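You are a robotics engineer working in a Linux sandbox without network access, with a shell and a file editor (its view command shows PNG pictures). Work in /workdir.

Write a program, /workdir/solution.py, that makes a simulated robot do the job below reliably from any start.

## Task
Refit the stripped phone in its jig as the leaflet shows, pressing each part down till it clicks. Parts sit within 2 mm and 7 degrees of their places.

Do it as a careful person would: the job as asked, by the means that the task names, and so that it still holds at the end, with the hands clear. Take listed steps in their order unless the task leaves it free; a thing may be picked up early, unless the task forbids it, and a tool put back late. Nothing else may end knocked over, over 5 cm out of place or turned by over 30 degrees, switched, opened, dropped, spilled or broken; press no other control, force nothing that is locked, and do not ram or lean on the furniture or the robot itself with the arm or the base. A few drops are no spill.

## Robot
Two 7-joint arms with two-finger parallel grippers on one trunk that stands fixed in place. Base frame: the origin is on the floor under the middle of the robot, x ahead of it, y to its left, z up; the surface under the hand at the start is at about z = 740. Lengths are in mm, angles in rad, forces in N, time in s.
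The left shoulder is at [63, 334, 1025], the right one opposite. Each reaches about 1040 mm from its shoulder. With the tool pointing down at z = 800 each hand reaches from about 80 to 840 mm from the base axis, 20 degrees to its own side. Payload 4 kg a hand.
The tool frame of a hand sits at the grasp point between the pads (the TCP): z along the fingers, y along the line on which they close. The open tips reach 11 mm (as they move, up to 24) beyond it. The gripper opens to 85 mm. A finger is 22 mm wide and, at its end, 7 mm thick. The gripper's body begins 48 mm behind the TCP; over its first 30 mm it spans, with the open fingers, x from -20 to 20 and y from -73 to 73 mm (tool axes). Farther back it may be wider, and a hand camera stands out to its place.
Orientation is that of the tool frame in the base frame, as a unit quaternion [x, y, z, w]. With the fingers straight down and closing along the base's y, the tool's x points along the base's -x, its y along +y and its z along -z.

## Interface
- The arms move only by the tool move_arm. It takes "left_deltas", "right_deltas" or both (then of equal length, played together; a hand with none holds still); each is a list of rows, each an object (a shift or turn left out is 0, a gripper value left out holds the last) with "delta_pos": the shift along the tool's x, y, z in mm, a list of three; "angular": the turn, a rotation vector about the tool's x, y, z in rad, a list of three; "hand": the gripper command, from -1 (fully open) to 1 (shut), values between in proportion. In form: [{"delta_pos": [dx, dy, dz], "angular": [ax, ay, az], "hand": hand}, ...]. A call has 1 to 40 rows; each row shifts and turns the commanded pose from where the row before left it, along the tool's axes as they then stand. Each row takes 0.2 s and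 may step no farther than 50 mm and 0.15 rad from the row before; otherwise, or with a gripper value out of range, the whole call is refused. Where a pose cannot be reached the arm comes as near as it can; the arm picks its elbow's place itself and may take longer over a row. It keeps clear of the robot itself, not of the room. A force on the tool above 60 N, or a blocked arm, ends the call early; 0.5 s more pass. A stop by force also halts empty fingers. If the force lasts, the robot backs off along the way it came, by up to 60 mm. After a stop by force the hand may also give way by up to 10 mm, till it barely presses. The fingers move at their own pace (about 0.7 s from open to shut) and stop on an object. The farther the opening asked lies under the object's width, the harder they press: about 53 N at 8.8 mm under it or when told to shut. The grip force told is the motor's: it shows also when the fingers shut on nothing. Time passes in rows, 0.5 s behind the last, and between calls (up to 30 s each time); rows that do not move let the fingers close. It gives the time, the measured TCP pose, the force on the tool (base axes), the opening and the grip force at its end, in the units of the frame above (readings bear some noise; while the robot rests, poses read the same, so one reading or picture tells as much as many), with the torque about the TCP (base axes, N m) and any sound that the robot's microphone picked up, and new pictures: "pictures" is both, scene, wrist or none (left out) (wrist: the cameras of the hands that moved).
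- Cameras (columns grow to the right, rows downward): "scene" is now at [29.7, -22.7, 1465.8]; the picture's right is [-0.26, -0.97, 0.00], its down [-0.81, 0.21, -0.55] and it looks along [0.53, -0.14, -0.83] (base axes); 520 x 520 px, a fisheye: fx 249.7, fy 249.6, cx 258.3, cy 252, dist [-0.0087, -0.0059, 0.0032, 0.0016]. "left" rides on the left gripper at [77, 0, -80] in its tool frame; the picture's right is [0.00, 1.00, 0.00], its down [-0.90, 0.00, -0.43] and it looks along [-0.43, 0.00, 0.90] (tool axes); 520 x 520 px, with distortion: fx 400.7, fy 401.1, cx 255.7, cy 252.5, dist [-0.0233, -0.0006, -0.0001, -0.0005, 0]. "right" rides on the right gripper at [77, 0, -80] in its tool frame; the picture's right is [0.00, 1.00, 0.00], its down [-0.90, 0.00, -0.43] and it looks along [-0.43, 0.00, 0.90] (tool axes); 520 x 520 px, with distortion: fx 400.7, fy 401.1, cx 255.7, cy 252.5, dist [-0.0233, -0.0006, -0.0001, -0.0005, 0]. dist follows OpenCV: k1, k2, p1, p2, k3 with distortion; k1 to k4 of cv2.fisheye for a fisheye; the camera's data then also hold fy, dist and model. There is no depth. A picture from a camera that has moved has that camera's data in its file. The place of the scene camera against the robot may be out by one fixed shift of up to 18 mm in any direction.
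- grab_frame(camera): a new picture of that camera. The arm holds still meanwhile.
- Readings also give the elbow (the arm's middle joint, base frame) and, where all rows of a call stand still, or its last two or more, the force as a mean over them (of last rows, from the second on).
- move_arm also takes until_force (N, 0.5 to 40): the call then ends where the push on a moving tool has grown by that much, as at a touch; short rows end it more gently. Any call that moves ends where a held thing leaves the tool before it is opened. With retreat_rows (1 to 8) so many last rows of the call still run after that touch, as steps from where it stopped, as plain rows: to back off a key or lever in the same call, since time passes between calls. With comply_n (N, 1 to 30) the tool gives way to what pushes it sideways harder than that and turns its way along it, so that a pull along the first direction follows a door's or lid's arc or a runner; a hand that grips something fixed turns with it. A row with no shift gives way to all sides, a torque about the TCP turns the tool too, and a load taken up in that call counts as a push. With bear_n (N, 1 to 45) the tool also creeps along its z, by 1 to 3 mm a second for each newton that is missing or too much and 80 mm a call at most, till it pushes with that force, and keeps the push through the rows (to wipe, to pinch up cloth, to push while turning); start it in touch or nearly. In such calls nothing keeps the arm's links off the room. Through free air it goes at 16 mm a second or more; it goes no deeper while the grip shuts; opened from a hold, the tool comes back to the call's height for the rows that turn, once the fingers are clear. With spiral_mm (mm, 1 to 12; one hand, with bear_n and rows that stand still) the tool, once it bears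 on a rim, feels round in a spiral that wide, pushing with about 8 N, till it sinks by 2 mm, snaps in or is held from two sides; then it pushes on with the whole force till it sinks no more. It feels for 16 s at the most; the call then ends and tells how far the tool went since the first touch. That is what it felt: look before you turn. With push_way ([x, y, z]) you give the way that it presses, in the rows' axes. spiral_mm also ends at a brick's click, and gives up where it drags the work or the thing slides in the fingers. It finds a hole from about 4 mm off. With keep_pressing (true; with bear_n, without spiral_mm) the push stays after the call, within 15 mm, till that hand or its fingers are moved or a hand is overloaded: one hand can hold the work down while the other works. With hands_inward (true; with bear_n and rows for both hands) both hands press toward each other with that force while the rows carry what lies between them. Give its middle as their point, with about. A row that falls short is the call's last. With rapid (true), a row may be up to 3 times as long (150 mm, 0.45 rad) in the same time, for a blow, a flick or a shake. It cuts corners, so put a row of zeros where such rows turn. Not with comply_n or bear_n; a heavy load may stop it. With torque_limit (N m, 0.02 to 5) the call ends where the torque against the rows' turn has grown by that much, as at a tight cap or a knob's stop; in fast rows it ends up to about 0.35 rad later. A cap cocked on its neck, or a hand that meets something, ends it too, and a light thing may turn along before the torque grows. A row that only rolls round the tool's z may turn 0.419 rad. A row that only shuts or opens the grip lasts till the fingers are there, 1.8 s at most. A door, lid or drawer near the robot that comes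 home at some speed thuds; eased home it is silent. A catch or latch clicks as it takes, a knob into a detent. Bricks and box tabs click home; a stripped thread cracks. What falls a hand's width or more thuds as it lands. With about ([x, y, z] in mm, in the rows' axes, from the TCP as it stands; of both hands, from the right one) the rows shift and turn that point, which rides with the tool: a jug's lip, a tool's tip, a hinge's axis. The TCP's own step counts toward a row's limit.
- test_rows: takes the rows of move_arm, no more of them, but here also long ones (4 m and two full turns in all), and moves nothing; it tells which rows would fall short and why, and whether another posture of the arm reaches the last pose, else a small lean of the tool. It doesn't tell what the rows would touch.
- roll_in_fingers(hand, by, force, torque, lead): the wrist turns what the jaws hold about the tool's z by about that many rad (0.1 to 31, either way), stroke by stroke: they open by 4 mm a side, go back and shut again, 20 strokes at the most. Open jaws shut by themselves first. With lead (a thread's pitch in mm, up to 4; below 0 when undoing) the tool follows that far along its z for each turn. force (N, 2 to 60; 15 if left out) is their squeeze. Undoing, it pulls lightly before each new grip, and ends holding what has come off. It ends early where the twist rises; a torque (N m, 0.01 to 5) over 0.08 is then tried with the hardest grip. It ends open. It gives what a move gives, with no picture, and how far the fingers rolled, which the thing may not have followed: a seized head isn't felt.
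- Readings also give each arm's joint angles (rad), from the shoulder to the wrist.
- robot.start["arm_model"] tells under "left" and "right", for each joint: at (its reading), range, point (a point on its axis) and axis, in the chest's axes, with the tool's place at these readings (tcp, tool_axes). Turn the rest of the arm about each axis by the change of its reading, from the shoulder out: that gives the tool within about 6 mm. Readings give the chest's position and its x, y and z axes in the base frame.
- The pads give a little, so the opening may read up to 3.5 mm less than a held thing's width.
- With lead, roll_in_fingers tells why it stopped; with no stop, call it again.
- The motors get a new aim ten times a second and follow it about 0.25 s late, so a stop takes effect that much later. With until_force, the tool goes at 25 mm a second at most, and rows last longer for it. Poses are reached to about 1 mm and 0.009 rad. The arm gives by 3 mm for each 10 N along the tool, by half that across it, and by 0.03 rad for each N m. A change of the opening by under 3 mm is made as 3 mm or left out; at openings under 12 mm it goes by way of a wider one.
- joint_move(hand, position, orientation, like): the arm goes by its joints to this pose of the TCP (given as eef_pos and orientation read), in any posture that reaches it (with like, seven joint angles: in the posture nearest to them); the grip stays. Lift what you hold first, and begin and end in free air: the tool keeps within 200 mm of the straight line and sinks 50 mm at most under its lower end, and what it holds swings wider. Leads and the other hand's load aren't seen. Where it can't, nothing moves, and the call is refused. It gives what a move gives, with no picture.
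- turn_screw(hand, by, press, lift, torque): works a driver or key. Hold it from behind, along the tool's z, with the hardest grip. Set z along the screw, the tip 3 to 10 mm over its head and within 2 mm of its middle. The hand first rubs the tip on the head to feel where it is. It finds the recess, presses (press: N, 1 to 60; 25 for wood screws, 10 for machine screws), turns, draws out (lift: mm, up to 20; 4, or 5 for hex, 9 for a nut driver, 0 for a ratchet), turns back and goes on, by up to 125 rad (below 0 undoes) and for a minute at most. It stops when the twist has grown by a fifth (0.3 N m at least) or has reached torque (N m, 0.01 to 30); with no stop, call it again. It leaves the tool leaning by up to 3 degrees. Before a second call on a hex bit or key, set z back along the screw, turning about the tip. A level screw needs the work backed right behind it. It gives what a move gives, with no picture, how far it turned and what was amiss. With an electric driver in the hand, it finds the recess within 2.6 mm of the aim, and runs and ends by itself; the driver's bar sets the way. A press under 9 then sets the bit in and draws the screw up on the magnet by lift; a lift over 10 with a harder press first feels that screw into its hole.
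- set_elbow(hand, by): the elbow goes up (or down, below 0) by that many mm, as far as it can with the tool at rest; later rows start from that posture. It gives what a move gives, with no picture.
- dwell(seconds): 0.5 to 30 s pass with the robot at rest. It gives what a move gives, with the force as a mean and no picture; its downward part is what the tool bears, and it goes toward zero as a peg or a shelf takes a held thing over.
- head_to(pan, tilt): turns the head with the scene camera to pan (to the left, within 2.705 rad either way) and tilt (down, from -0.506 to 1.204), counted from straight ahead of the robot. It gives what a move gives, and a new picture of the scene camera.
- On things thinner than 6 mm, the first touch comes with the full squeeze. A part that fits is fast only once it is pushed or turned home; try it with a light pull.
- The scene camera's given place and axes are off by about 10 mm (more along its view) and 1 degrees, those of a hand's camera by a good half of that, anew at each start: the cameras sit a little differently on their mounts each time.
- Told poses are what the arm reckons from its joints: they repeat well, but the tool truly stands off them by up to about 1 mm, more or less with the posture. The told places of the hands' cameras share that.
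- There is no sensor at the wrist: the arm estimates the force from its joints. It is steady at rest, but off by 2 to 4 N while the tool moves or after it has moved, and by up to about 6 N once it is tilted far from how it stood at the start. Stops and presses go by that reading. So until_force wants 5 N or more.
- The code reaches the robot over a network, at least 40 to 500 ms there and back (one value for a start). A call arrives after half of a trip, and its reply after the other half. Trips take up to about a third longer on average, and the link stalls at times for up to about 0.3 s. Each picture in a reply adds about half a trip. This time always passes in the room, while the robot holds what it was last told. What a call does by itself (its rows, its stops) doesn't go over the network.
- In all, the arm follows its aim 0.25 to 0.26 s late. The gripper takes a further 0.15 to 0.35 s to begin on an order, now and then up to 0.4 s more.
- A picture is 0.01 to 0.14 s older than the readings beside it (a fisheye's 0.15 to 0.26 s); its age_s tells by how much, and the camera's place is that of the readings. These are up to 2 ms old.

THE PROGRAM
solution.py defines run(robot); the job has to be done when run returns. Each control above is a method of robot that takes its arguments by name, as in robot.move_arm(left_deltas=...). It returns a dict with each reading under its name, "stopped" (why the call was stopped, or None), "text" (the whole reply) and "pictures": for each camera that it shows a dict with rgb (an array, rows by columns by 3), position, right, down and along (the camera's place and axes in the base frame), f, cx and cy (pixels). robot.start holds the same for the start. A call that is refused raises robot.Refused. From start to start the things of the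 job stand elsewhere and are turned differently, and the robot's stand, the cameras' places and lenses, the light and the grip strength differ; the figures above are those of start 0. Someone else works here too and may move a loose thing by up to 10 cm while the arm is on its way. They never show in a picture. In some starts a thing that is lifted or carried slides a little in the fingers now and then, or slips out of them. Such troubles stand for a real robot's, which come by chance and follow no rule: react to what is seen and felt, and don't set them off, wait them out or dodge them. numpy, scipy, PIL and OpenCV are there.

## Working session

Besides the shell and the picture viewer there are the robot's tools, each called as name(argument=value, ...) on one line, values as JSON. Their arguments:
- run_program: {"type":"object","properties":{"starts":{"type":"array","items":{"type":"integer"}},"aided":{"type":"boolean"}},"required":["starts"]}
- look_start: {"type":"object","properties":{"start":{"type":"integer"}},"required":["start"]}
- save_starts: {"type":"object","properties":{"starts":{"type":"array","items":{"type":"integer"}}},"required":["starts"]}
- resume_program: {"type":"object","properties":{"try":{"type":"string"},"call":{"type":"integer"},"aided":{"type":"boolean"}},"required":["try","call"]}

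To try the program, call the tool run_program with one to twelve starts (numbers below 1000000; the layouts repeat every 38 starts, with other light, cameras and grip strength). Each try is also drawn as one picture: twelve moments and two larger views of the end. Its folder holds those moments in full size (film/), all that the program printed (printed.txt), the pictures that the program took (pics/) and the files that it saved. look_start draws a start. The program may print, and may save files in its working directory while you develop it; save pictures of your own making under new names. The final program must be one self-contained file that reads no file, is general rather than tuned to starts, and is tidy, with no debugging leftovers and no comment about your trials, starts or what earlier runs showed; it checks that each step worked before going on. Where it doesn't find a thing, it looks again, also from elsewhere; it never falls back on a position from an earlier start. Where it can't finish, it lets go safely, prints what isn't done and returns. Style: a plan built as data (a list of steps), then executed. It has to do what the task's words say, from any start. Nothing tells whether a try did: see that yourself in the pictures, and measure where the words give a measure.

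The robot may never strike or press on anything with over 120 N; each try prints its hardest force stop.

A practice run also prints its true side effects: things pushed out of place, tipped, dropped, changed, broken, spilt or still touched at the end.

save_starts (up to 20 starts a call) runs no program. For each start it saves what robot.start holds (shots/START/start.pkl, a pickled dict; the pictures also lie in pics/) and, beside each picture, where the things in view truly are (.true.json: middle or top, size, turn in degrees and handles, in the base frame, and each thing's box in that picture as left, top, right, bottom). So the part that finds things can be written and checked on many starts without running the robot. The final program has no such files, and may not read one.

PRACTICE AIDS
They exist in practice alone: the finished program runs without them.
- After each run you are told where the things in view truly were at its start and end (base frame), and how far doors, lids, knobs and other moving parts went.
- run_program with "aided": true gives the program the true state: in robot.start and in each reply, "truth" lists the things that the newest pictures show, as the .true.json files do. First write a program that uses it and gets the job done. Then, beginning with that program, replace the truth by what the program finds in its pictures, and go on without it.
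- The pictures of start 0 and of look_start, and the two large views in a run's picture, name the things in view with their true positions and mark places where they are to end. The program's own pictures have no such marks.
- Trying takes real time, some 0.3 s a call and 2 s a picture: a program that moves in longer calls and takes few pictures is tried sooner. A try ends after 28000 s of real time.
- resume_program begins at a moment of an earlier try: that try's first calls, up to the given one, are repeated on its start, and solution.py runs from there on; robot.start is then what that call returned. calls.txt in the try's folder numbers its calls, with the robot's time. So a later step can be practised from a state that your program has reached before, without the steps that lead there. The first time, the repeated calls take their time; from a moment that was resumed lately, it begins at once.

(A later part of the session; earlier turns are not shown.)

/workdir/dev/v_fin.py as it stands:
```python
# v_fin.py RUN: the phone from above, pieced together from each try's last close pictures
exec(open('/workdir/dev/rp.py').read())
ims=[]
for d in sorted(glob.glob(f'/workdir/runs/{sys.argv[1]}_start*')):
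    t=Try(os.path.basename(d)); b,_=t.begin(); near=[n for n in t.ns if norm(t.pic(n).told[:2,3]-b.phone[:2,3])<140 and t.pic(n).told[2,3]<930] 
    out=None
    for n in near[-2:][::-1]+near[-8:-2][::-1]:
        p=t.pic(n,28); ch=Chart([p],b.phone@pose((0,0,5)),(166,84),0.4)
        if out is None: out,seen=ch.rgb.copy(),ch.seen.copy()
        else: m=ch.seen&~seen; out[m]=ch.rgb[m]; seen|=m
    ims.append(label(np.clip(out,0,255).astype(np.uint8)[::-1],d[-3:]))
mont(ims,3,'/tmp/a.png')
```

run_program(starts=[338,339,340,341,342,343,344,345,346,347,348,349])

```text
start 338: the program ran to its end; ended at 1345 s after 629 calls; force stops 0; side effects: none; picture: runs/047_start338/film.png
truly, at the start (base frame, mm): large camera middle [705.0, 297.0, 755.0], turned -60.0 degrees; small camera middle [750.0, 97.0, 743.0], turned 15.0 degrees; earpiece middle [638.0, 323.0, 747.0], turned -74.0 degrees; camera clamp middle [601.0, 357.0, 755.0], turned -60.0 degrees; main board middle [454.0, 70.0, 742.0], turned -100.0 degrees; plug guard middle [661.0, 349.0, 751.0], turned -140.0 degrees; buzzer motor middle [484.0, -3.0, 742.0], turned 66.0 degrees; charging board middle [600.0, -334.0, 742.0], turned 113.0 degrees; speaker box middle [567.0, -237.0, 755.0], turned -86.0 degrees; flat battery pack middle [633.0, -137.0, 754.0], turned -86.0 degrees; ribbon link middle [702.0, -162.0, 754.0], turned -86.0 degrees; beige module board middle [617.0, -169.0, 746.0], turned -86.0 degrees; grey module board middle [627.0, 321.0, 746.0], turned -60.0 degrees; stripped phone middle [626.0, 45.0, 762.0], turned -90.0 degrees; refit leaflet middle [900.0, 112.0, 873.0], turned -91.0 degrees
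truly, at the end (base frame, mm): large camera middle [648.0, 105.0, 764.0], turned -90.0 degrees; small camera middle [648.0, 88.0, 763.0], turned 0.0 degrees; earpiece middle [613.0, 116.0, 763.0], turned -90.0 degrees; camera clamp middle [648.0, 97.0, 765.0], turned -90.0 degrees; main board middle [611.0, 91.0, 762.0], turned -90.0 degrees; plug guard middle [607.0, 79.0, 764.0], turned -91.0 degrees; buzzer motor middle [629.0, -15.0, 763.0], turned 90.0 degrees; charging board middle [607.0, -15.0, 762.0], turned -89.0 degrees; speaker box middle [648.0, -15.0, 763.0], turned -90.0 degrees; flat battery pack middle [626.0, 36.0, 763.0], turned -90.0 degrees; ribbon link middle [607.0, 35.0, 764.0], turned -90.0 degrees; grey module board middle [627.0, 321.0, 746.0], turned -60.0 degrees; beige module board middle [617.0, -169.0, 746.0], turned -86.0 degrees; stripped phone middle [626.0, 45.0, 762.0], turned -90.0 degrees
small camera: clicked home
large camera: clicked home
buzzer: clicked home
earpiece: clicked home
main board: clicked home
camera clamp: clicked home
speaker: clicked home
charging board: clicked home
battery: clicked home
ribbon: clicked home
plug guard: clicked home

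start 339: the program ran to its end; ended at 860 s after 522 calls; force stops 0; side effects: none; picture: runs/047_start339/film.png
truly, at the start (base frame, mm): large camera middle [692.0, 274.0, 755.0], turned -87.0 degrees; small camera middle [797.0, 422.0, 743.0], turned 35.0 degrees; earpiece middle [703.0, 158.0, 742.0], turned 93.0 degrees; camera clamp middle [626.0, 376.0, 755.0], turned -87.0 degrees; main board middle [570.0, 277.0, 747.0], turned 21.0 degrees; plug guard middle [453.0, 360.0, 743.0], turned 132.0 degrees; buzzer motor middle [494.0, 18.0, 742.0], turned 74.0 degrees; charging board middle [566.0, -96.0, 747.0], turned -102.0 degrees; speaker box middle [611.0, -195.0, 755.0], turned -92.0 degrees; flat battery pack middle [686.0, -101.0, 754.0], turned -92.0 degrees; ribbon link middle [752.0, -133.0, 754.0], turned -92.0 degrees; beige module board middle [667.0, -131.0, 746.0], turned -92.0 degrees; grey module board middle [634.0, 331.0, 746.0], turned -87.0 degrees; stripped phone middle [626.0, 95.0, 762.0], turned -90.0 degrees
truly, at the end (base frame, mm): large camera middle [648.0, 155.0, 764.0], turned -87.0 degrees; small camera middle [648.0, 138.0, 763.0], turned 91.0 degrees; earpiece middle [613.0, 166.0, 763.0], turned 90.0 degrees; camera clamp middle [648.0, 147.0, 765.0], turned -90.0 degrees; main board middle [611.0, 141.0, 762.0], turned -90.0 degrees; plug guard middle [607.0, 129.0, 764.0], turned 89.0 degrees; buzzer motor middle [629.0, 35.0, 763.0], turned 90.0 degrees; charging board middle [607.0, 35.0, 762.0], turned -88.0 degrees; speaker box middle [648.0, 35.0, 763.0], turned -90.0 degrees; flat battery pack middle [626.0, 86.0, 763.0], turned -90.0 degrees; ribbon link middle [607.0,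 85.0, 764.0], turned -90.0 degrees; grey module board middle [634.0, 331.0, 746.0], turned -87.0 degrees; stripped phone middle [626.0, 95.0, 762.0], turned -90.0 degrees; beige module board middle [667.0, -131.0, 746.0], turned -92.0 degrees
small camera: clicked home
large camera: clicked home
buzzer: clicked home
earpiece: clicked home
main board: clicked home
camera clamp: clicked home
speaker: clicked home
charging board: clicked home
battery: clicked home
ribbon: clicked home
plug guard: clicked home

start 340: the program ran to its end; ended at 1256 s after 661 calls; force stops 0; side effects: none; picture: runs/047_start340/film.png
truly, at the start (base frame, mm): large camera middle [664.0, 216.0, 755.0], turned -85.0 degrees; small camera middle [579.0, 146.0, 743.0], turned 36.0 degrees; earpiece middle [709.0, 81.0, 742.0], turned 176.0 degrees; camera clamp middle [596.0, 316.0, 755.0], turned -85.0 degrees; main board middle [421.0, 62.0, 742.0], turned -87.0 degrees; plug guard middle [537.0, 52.0, 743.0], turned 97.0 degrees; buzzer motor middle [517.0, 113.0, 742.0], turned -5.0 degrees; charging board middle [528.0, -57.0, 742.0], turned 135.0 degrees; speaker box middle [477.0, -311.0, 755.0], turned -117.0 degrees; flat battery pack middle [585.0, -259.0, 754.0], turned -117.0 degrees; ribbon link middle [631.0, -316.0, 754.0], turned -117.0 degrees; beige module board middle [555.0, -278.0, 746.0], turned -117.0 degrees; grey module board middle [605.0, 272.0, 746.0], turned -85.0 degrees; stripped phone middle [626.0, -5.0, 762.0], turned -90.0 degrees
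truly, at the end (base frame, mm): large camera middle [648.0, 56.0, 764.0], turned -88.0 degrees; small camera middle [648.0, 39.0, 763.0], turned 0.0 degrees; earpiece middle [613.0, 66.0, 763.0], turned 90.0 degrees; camera clamp middle [648.0, 48.0, 765.0], turned -90.0 degrees; main board middle [611.0, 41.0, 762.0], turned -90.0 degrees; speaker box middle [648.0, -64.0, 763.0], turned -90.0 degrees; flat battery pack middle [626.0, -13.0, 763.0], turned -90.0 degrees; ribbon link middle [607.0, -15.0, 764.0], turned -90.0 degrees; beige module board middle [555.0, -278.0, 746.0], turned -117.0 degrees; grey module board middle [605.0, 272.0, 746.0], turned -85.0 degrees; stripped phone middle [626.0, -4.0, 762.0], turned -90.0 degrees
small camera: clicked home
large camera: clicked home
buzzer: clicked home
earpiece: clicked home
main board: clicked home
camera clamp: clicked home
speaker: clicked home
charging board: the right arm: stopped in row 7 (right hand): the held thing left the tool; the commanded pose is now the measured one
charging board: the right arm: stopped in row 6 (right hand): the held thing left the tool; the commanded pose is now the measured one
charging board: clicked home
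battery: clicked home
ribbon: clicked home
plug guard: clicked home

start 341: the program ran to its end; ended at 973 s after 536 calls; force stops 0; side effects: none; picture: runs/047_start341/film.png
truly, at the start (base frame, mm): large camera middle [654.0, 234.0, 755.0], turned -96.0 degrees; small camera middle [748.0, 430.0, 743.0], turned -59.0 degrees; earpiece middle [742.0, 171.0, 742.0], turned -58.0 degrees; camera clamp middle [605.0, 344.0, 755.0], turned -96.0 degrees; main board middle [485.0, 325.0, 742.0], turned -154.0 degrees; plug guard middle [468.0, -7.0, 743.0], turned 156.0 degrees; buzzer motor middle [690.0, -230.0, 747.0], turned -73.0 degrees; charging board middle [532.0, -60.0, 742.0], turned 85.0 degrees; speaker box middle [506.0, -279.0, 755.0], turned -121.0 degrees; flat battery pack middle [617.0, -234.0, 754.0], turned -121.0 degrees; ribbon link middle [660.0, -294.0, 754.0], turned -121.0 degrees; grey module board middle [605.0, 299.0, 746.0], turned -96.0 degrees; beige module board middle [586.0, -251.0, 746.0], turned -121.0 degrees; stripped phone middle [626.0, 45.0, 762.0], turned -90.0 degrees
truly, at the end (base frame, mm): large camera middle [648.0, 106.0, 764.0], turned -90.0 degrees; small camera middle [648.0, 89.0, 763.0], turned -90.0 degrees; earpiece middle [613.0, 116.0, 763.0], turned -90.0 degrees; camera clamp middle [648.0, 98.0, 765.0], turned -90.0 degrees; main board middle [611.0, 91.0, 762.0], turned -90.0 degrees; buzzer motor middle [629.0, -14.0, 763.0], turned -89.0 degrees; flat battery pack middle [626.0, 37.0, 763.0], turned -90.0 degrees; ribbon link middle [607.0, 36.0, 764.0], turned -90.0 degrees; beige module board middle [587.0, -251.0, 746.0], turned -121.0 degrees; grey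 module board middle [605.0, 299.0, 746.0], turned -96.0 degrees; stripped phone middle [626.0, 46.0, 762.0], turned -90.0 degrees
small camera: clicked home
large camera: clicked home
buzzer: clicked home
earpiece: clicked home
main board: clicked home
camera clamp: the left arm: stopped in row 4 (left hand): the held thing left the tool; the commanded pose is now the measured one
camera clamp: clicked home
speaker: clicked home
charging board: clicked home
battery: clicked home
ribbon: clicked home
plug guard: clicked home

start 342: the program ran to its end; ended at 1378 s after 753 calls; force stops 0; side effects: none; picture: runs/047_start342/film.png
truly, at the start (base frame, mm): large camera middle [640.0, 230.0, 755.0], turned -65.0 degrees; small camera middle [591.0, 257.0, 748.0], turned -170.0 degrees; earpiece middle [480.0, 76.0, 742.0], turned 31.0 degrees; camera clamp middle [542.0, 301.0, 755.0], turned -65.0 degrees; main board middle [621.0, 345.0, 747.0], turned -11.0 degrees; plug guard middle [524.0, -41.0, 743.0], turned -156.0 degrees; buzzer motor middle [501.0, 38.0, 742.0], turned 1.0 degrees; charging board middle [548.0, -161.0, 747.0], turned -88.0 degrees; speaker box middle [445.0, -259.0, 755.0], turned -78.0 degrees; flat battery pack middle [497.0, -151.0, 754.0], turned -78.0 degrees; ribbon link middle [569.0, -166.0, 754.0], turned -78.0 degrees; beige module board middle [486.0, -184.0, 746.0], turned -78.0 degrees; grey module board middle [565.0, 262.0, 746.0], turned -65.0 degrees; stripped phone middle [626.0, 45.0, 762.0], turned -90.0 degrees
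truly, at the end (base frame, mm): large camera middle [648.0, 105.0, 764.0], turned -90.0 degrees; small camera middle [648.0, 88.0, 763.0], turned -180.0 degrees; earpiece middle [613.0, 116.0, 763.0], turned 89.0 degrees; camera clamp middle [648.0, 98.0, 765.0], turned -90.0 degrees; main board middle [611.0, 91.0, 762.0], turned -90.0 degrees; plug guard middle [607.0, 79.0, 764.0], turned -89.0 degrees; buzzer motor middle [629.0, -15.0, 763.0], turned 90.0 degrees; charging board middle [607.0, -15.0, 762.0], turned -89.0 degrees; speaker box middle [648.0, -15.0, 763.0], turned -89.0 degrees; flat battery pack middle [626.0, 36.0, 763.0], turned -90.0 degrees; ribbon link middle [607.0, 35.0, 764.0], turned -90.0 degrees; beige module board middle [486.0, -184.0, 746.0], turned -78.0 degrees; grey module board middle [565.0, 262.0, 746.0], turned -65.0 degrees; stripped phone middle [626.0, 45.0, 762.0], turned -90.0 degrees
small camera: clicked home
large camera: clicked home
buzzer: clicked home
earpiece: clicked home
main board: clicked home
camera clamp: clicked home
speaker: clicked home
charging board: the right arm: stopped in row 4 (right hand): the held thing left the tool; the commanded pose is now the measured one
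charging board: clicked home
battery: clicked home
ribbon: clicked home
plug guard: clicked home

start 343: the program ran to its end; ended at 942 s after 532 calls; force stops 0; side effects: none; picture: runs/047_start343/film.png
truly, at the start (base frame, mm): large camera middle [666.0, 231.0, 755.0], turned -90.0 degrees; small camera middle [627.0, 152.0, 750.0], turned -147.0 degrees; earpiece middle [710.0, 5.0, 742.0], turned -98.0 degrees; camera clamp middle [606.0, 336.0, 755.0], turned -90.0 degrees; main board middle [509.0, 431.0, 742.0], turned -124.0 degrees; plug guard middle [630.0, 456.0, 743.0], turned 146.0 degrees; buzzer motor middle [699.0, 170.0, 742.0], turned -164.0 degrees; charging board middle [443.0, -101.0, 745.0], turned 91.0 degrees; speaker box middle [479.0, -273.0, 755.0], turned -93.0 degrees; flat battery pack middle [556.0, -181.0, 754.0], turned -93.0 degrees; ribbon link middle [622.0, -214.0, 754.0], turned -93.0 degrees; beige module board middle [537.0, -211.0, 746.0], turned -93.0 degrees; stripped phone middle [626.0, 45.0, 762.0], turned -90.0 degrees; grey module board middle [611.0, 291.0, 746.0], turned -90.0 degrees
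truly, at the end (base frame, mm): large camera middle [648.0, 105.0, 764.0], turned -90.0 degrees; small camera middle [648.0, 88.0, 763.0], turned 180.0 degrees; earpiece middle [613.0, 116.0, 763.0], turned -90.0 degrees; camera clamp middle [648.0, 97.0, 765.0], turned -90.0 degrees; main board middle [611.0, 90.0, 762.0], turned -90.0 degrees; plug guard middle [607.0, 79.0, 764.0], turned 90.0 degrees; buzzer motor middle [629.0, -15.0, 763.0], turned -90.0 degrees; charging board middle [607.0, -15.0, 762.0], turned -91.0 degrees; speaker box middle [648.0, -15.0, 763.0], turned -90.0 degrees; flat battery pack middle [626.0, 36.0, 763.0], turned -90.0 degrees; ribbon link middle [607.0, 35.0, 764.0], turned -90.0 degrees; beige module board middle [537.0, -211.0, 746.0], turned -93.0 degrees; grey module board middle [611.0, 291.0, 746.0], turned -90.0 degrees; stripped phone middle [626.0, 45.0, 762.0], turned -90.0 degrees
small camera: clicked home
large camera: clicked home
buzzer: clicked home
earpiece: clicked home
main board: clicked home
camera clamp: clicked home
speaker: clicked home
charging board: clicked home
battery: clicked home
ribbon: clicked home
plug guard: clicked home

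start 344: the program ran to its end; ended at 1030 s after 584 calls; force stops 0; side effects: none; picture: runs/047_start344/film.png
truly, at the start (base frame, mm): large camera middle [661.0, 225.0, 755.0], turned -92.0 degrees; small camera middle [566.0, 284.0, 748.0], turned 72.0 degrees; earpiece middle [670.0, 287.0, 754.0], turned 76.0 degrees; camera clamp middle [605.0, 332.0, 755.0], turned -92.0 degrees; main board middle [428.0, 146.0, 742.0], turned 104.0 degrees; plug guard middle [615.0, 152.0, 743.0], turned -100.0 degrees; buzzer motor middle [743.0, -106.0, 742.0], turned 73.0 degrees; charging board middle [385.0, -181.0, 742.0], turned -33.0 degrees; speaker box middle [471.0, -270.0, 755.0], turned -123.0 degrees; flat battery pack middle [584.0, -230.0, 754.0], turned -123.0 degrees; ribbon link middle [624.0, -291.0, 754.0], turned -123.0 degrees; beige module board middle [552.0, -245.0, 746.0], turned -123.0 degrees; stripped phone middle [626.0, -5.0, 762.0], turned -90.0 degrees; grey module board middle [608.0, 287.0, 746.0], turned -92.0 degrees
truly, at the end (base frame, mm): large camera middle [648.0, 56.0, 764.0], turned -91.0 degrees; small camera middle [648.0, 39.0, 763.0], turned 90.0 degrees; earpiece middle [613.0, 66.0, 763.0], turned 90.0 degrees; camera clamp middle [648.0, 48.0, 765.0], turned -90.0 degrees; main board middle [611.0, 41.0, 762.0], turned -90.0 degrees; plug guard middle [607.0, 29.0, 764.0], turned -90.0 degrees; buzzer motor middle [629.0, -64.0, 763.0], turned 88.0 degrees; charging board middle [607.0, -64.0, 762.0], turned -90.0 degrees; flat battery pack middle [626.0, -13.0, 763.0], turned -90.0 degrees; ribbon link middle [608.0, -15.0, 764.0], turned -90.0 degrees; beige module board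 middle [552.0, -245.0, 746.0], turned -123.0 degrees; grey module board middle [609.0, 290.0, 746.0], turned -91.0 degrees; stripped phone middle [626.0, -4.0, 762.0], turned -90.0 degrees
small camera: clicked home
large camera: clicked home
buzzer: clicked home
earpiece: clicked home
main board: clicked home
camera clamp: clicked home
speaker: clicked home
charging board: clicked home
battery: clicked home
ribbon: clicked home
plug guard: clicked home

start 345: the program ran to its end; ended at 898 s after 521 calls; force stops 0; side effects: none; picture: runs/047_start345/film.png
truly, at the start (base frame, mm): large camera middle [731.0, 222.0, 755.0], turned -86.0 degrees; small camera middle [638.0, 138.0, 743.0], turned -168.0 degrees; earpiece middle [542.0, 51.0, 742.0], turned 1.0 degrees; camera clamp middle [664.0, 323.0, 755.0], turned -86.0 degrees; main board middle [437.0, 254.0, 742.0], turned -52.0 degrees; plug guard middle [873.0, 341.0, 743.0], turned -114.0 degrees; buzzer motor middle [462.0, -60.0, 742.0], turned -17.0 degrees; charging board middle [696.0, 146.0, 742.0], turned 9.0 degrees; speaker box middle [601.0, -317.0, 755.0], turned -74.0 degrees; flat battery pack middle [645.0, -205.0, 754.0], turned -74.0 degrees; ribbon link middle [718.0, -216.0, 754.0], turned -74.0 degrees; beige module board middle [636.0, -239.0, 746.0], turned -74.0 degrees; stripped phone middle [676.0, -5.0, 762.0], turned -90.0 degrees; grey module board middle [672.0, 278.0, 746.0], turned -86.0 degrees
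truly, at the end (base frame, mm): large camera middle [698.0, 55.0, 764.0], turned -90.0 degrees; small camera middle [698.0, 38.0, 763.0], turned -180.0 degrees; earpiece middle [663.0, 66.0, 763.0], turned 90.0 degrees; camera clamp middle [698.0, 48.0, 765.0], turned -90.0 degrees; main board middle [661.0, 41.0, 762.0], turned -90.0 degrees; plug guard middle [657.0, 29.0, 764.0], turned -91.0 degrees; buzzer motor middle [679.0, -65.0, 763.0], turned -90.0 degrees; charging board middle [657.0, -65.0, 763.0], turned -90.0 degrees; speaker box middle [698.0, -65.0, 763.0], turned -90.0 degrees; flat battery pack middle [676.0, -14.0, 763.0], turned -90.0 degrees; ribbon link middle [657.0, -15.0, 764.0], turned -90.0 degrees; beige module board middle [636.0, -239.0, 746.0], turned -74.0 degrees; grey module board middle [672.0, 278.0, 746.0], turned -86.0 degrees
small camera: clicked home
large camera: clicked home
buzzer: clicked home
earpiece: clicked home
main board: clicked home
camera clamp: clicked home
speaker: clicked home
charging board: clicked home
battery: clicked home
ribbon: clicked home
plug guard: clicked home

start 346: the program ran to its end; ended at 1438 s after 774 calls; force stops 0; side effects: none; picture: runs/047_start346/film.png
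truly, at the start (base frame, mm): large camera middle [704.0, 279.0, 755.0], turned -84.0 degrees; small camera middle [763.0, 78.0, 743.0], turned -178.0 degrees; earpiece middle [594.0, 51.0, 742.0], turned 130.0 degrees; camera clamp middle [633.0, 377.0, 755.0], turned -84.0 degrees; main board middle [535.0, -38.0, 742.0], turned -142.0 degrees; plug guard middle [889.0, 329.0, 743.0], turned -155.0 degrees; buzzer motor middle [724.0, 188.0, 742.0], turned -56.0 degrees; charging board middle [599.0, -131.0, 747.0], turned 129.0 degrees; speaker box middle [570.0, -307.0, 755.0], turned -73.0 degrees; flat battery pack middle [613.0, -195.0, 754.0], turned -73.0 degrees; ribbon link middle [685.0, -205.0, 754.0], turned -73.0 degrees; grey module board middle [643.0, 333.0, 746.0], turned -84.0 degrees; beige module board middle [604.0, -229.0, 746.0], turned -73.0 degrees; stripped phone middle [676.0, 45.0, 762.0], turned -90.0 degrees
truly, at the end (base frame, mm): large camera middle [698.0, 105.0, 764.0], turned -90.0 degrees; small camera middle [698.0, 88.0, 763.0], turned 90.0 degrees; earpiece middle [663.0, 116.0, 763.0], turned 89.0 degrees; camera clamp middle [698.0, 97.0, 765.0], turned -90.0 degrees; main board middle [661.0, 91.0, 762.0], turned -91.0 degrees; plug guard middle [657.0, 79.0, 764.0], turned 89.0 degrees; buzzer motor middle [679.0, -15.0, 763.0], turned -89.0 degrees; charging board middle [657.0, -15.0, 763.0], turned -91.0 degrees; speaker box middle [698.0, -15.0, 763.0], turned -90.0 degrees; flat battery pack middle [676.0, 36.0, 763.0], turned -90.0 degrees; ribbon link middle [657.0, 35.0, 764.0], turned -90.0 degrees; beige module board middle [604.0, -229.0, 746.0], turned -73.0 degrees; grey module board middle [643.0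, 333.0, 746.0], turned -84.0 degrees; stripped phone middle [676.0, 45.0, 762.0], turned -90.0 degrees
small camera: clicked home
large camera: clicked home
buzzer: clicked home
earpiece: clicked home
main board: clicked home
camera clamp: clicked home
speaker: clicked home
charging board: the part is not in the fingers
charging board: clicked home
battery: clicked home
ribbon: clicked home
plug guard: clicked home

start 347: the program ran to its end; ended at 978 s after 538 calls; force stops 0; side effects: none; picture: runs/047_start347/film.png
truly, at the start (base frame, mm): large camera middle [713.0, 185.0, 755.0], turned -88.0 degrees; small camera middle [506.0, -8.0, 743.0], turned 6.0 degrees; earpiece middle [646.0, 384.0, 742.0], turned -169.0 degrees; camera clamp middle [649.0, 287.0, 755.0], turned -88.0 degrees; main board middle [826.0, 236.0, 742.0], turned -20.0 degrees; plug guard middle [474.0, -37.0, 743.0], turned -3.0 degrees; buzzer motor middle [638.0, 113.0, 742.0], turned -10.0 degrees; charging board middle [464.0, -315.0, 746.0], turned 175.0 degrees; speaker box middle [521.0, -334.0, 755.0], turned -85.0 degrees; flat battery pack middle [586.0, -233.0, 754.0], turned -85.0 degrees; ribbon link middle [655.0, -257.0, 754.0], turned -85.0 degrees; beige module board middle [570.0, -265.0, 746.0], turned -85.0 degrees; stripped phone middle [676.0, -5.0, 762.0], turned -90.0 degrees; grey module board middle [656.0, 242.0, 746.0], turned -88.0 degrees; refit leaflet middle [893.0, -40.0, 873.0], turned -90.0 degrees
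truly, at the end (base frame, mm): large camera middle [698.0, 55.0, 764.0], turned -90.0 degrees; small camera middle [698.0, 38.0, 763.0], turned 0.0 degrees; earpiece middle [663.0, 66.0, 763.0], turned -89.0 degrees; camera clamp middle [698.0, 47.0, 765.0], turned -90.0 degrees; main board middle [661.0, 41.0, 762.0], turned -89.0 degrees; plug guard middle [657.0, 29.0, 764.0], turned -91.0 degrees; buzzer motor middle [679.0, -65.0, 763.0], turned 90.0 degrees; charging board middle [657.0, -65.0, 762.0], turned -90.0 degrees; speaker box middle [697.0, -65.0, 763.0], turned -89.0 degrees; flat battery pack middle [676.0, -14.0, 763.0], turned -90.0 degrees; ribbon link middle [657.0, -15.0, 764.0], turned -90.0 degrees; beige module board middle [570.0, -265.0, 746.0], turned -85.0 degrees; grey module board middle [656.0, 242.0, 746.0], turned -88.0 degrees
small camera: clicked home
large camera: clicked home
buzzer: clicked home
earpiece: clicked home
main board: clicked home
camera clamp: clicked home
speaker: clicked home
charging board: clicked home
battery: clicked home
ribbon: clicked home
plug guard: clicked home

start 348: the program ran to its end; ended at 1250 s after 624 calls; force stops 0; side effects: none; picture: runs/047_start348/film.png
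truly, at the start (base frame, mm): large camera middle [689.0, 91.0, 755.0], turned -93.0 degrees; small camera middle [599.0, 218.0, 748.0], turned -178.0 degrees; earpiece middle [664.0, 288.0, 742.0], turned 70.0 degrees; camera clamp middle [634.0, 198.0, 755.0], turned -93.0 degrees; main board middle [495.0, 131.0, 742.0], turned -23.0 degrees; plug guard middle [488.0, -107.0, 743.0], turned -160.0 degrees; buzzer motor middle [740.0, -86.0, 742.0], turned 56.0 degrees; charging board middle [619.0, -306.0, 747.0], turned -132.0 degrees; speaker box middle [473.0, -351.0, 755.0], turned -101.0 degrees; flat battery pack middle [563.0, -272.0, 754.0], turned -101.0 degrees; ribbon link middle [623.0, -314.0, 754.0], turned -101.0 degrees; beige module board middle [540.0, -298.0, 746.0], turned -101.0 degrees; grey module board middle [637.0, 153.0, 746.0], turned -93.0 degrees; stripped phone middle [626.0, -55.0, 762.0], turned -90.0 degrees; refit leaflet middle [908.0, -3.0, 873.0], turned -93.0 degrees
truly, at the end (base frame, mm): large camera middle [648.0, 6.0, 764.0], turned -88.0 degrees; small camera middle [648.0, -11.0, 763.0], turned -179.0 degrees; earpiece middle [613.0, 16.0, 763.0], turned 90.0 degrees; camera clamp middle [648.0, -2.0, 765.0], turned -90.0 degrees; main board middle [611.0, -9.0, 762.0], turned -90.0 degrees; flat battery pack middle [626.0, -63.0, 763.0], turned -89.0 degrees; ribbon link middle [607.0, -64.0, 764.0], turned -90.0 degrees; beige module board middle [540.0, -298.0, 746.0], turned -101.0 degrees; grey module board middle [637.0, 153.0, 746.0], turned -93.0 degrees; stripped phone middle [626.0, -54.0, 762.0], turned -90.0 degrees
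small camera: clicked home
large camera: clicked home
buzzer: clicked home
earpiece: clicked home
main board: clicked home
camera clamp: clicked home
speaker: clicked home
charging board: clicked home
battery: the right arm: stopped in row 4 (right hand): the held thing left the tool; the commanded pose is now the measured one
battery: clicked home
ribbon: clicked home
plug guard: clicked home

start 349: the program ran to its end; ended at 985 s after 557 calls; force stops 0; side effects: none; picture: runs/047_start349/film.png
truly, at the start (base frame, mm): large camera middle [671.0, 180.0, 755.0], turned -90.0 degrees; small camera middle [721.0, 132.0, 743.0], turned -2.0 degrees; earpiece middle [510.0, 306.0, 742.0], turned 8.0 degrees; camera clamp middle [611.0, 285.0, 755.0], turned -90.0 degrees; main board middle [476.0, 33.0, 742.0], turned -61.0 degrees; plug guard middle [718.0, 37.0, 743.0], turned 145.0 degrees; buzzer motor middle [714.0, -87.0, 742.0], turned 169.0 degrees; charging board middle [868.0, -256.0, 742.0], turned -55.0 degrees; speaker box middle [506.0, -321.0, 755.0], turned -121.0 degrees; flat battery pack middle [618.0, -278.0, 754.0], turned -121.0 degrees; ribbon link middle [659.0, -338.0, 754.0], turned -121.0 degrees; beige module board middle [587.0, -294.0, 746.0], turned -121.0 degrees; stripped phone middle [626.0, -5.0, 762.0], turned -90.0 degrees; grey module board middle [616.0, 240.0, 746.0], turned -90.0 degrees
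truly, at the end (base frame, mm): large camera middle [648.0, 55.0, 764.0], turned -89.0 degrees; small camera middle [648.0, 38.0, 763.0], turned 0.0 degrees; earpiece middle [613.0, 66.0, 763.0], turned 89.0 degrees; camera clamp middle [648.0, 48.0, 765.0], turned -90.0 degrees; main board middle [611.0, 41.0, 762.0], turned -90.0 degrees; plug guard middle [607.0, 29.0, 764.0], turned 90.0 degrees; buzzer motor middle [629.0, -65.0, 763.0], turned 90.0 degrees; charging board middle [607.0, -65.0, 763.0], turned -90.0 degrees; speaker box middle [648.0, -65.0, 763.0], turned -90.0 degrees; flat battery pack middle [626.0, -14.0, 763.0], turned -90.0 degrees; ribbon link middle [607.0, -15.0, 764.0], turned -90.0 degrees; beige module board middle [587.0, -294.0, 746.0], turned -121.0 degrees; grey module board middle [616.0, 240.0, 746.0], turned -90.0 degrees; stripped phone middle [626.0, -5.0, 762.0], turned -90.0 degrees
small camera: clicked home
large camera: clicked home
buzzer: clicked home
earpiece: clicked home
main board: clicked home
camera clamp: clicked home
speaker: clicked home
charging board: clicked home
battery: clicked home
ribbon: clicked home
plug guard: clicked home
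```

```bash
cd /workdir; python3 dev/v_fin.py 047
```

```text
(no output)
```

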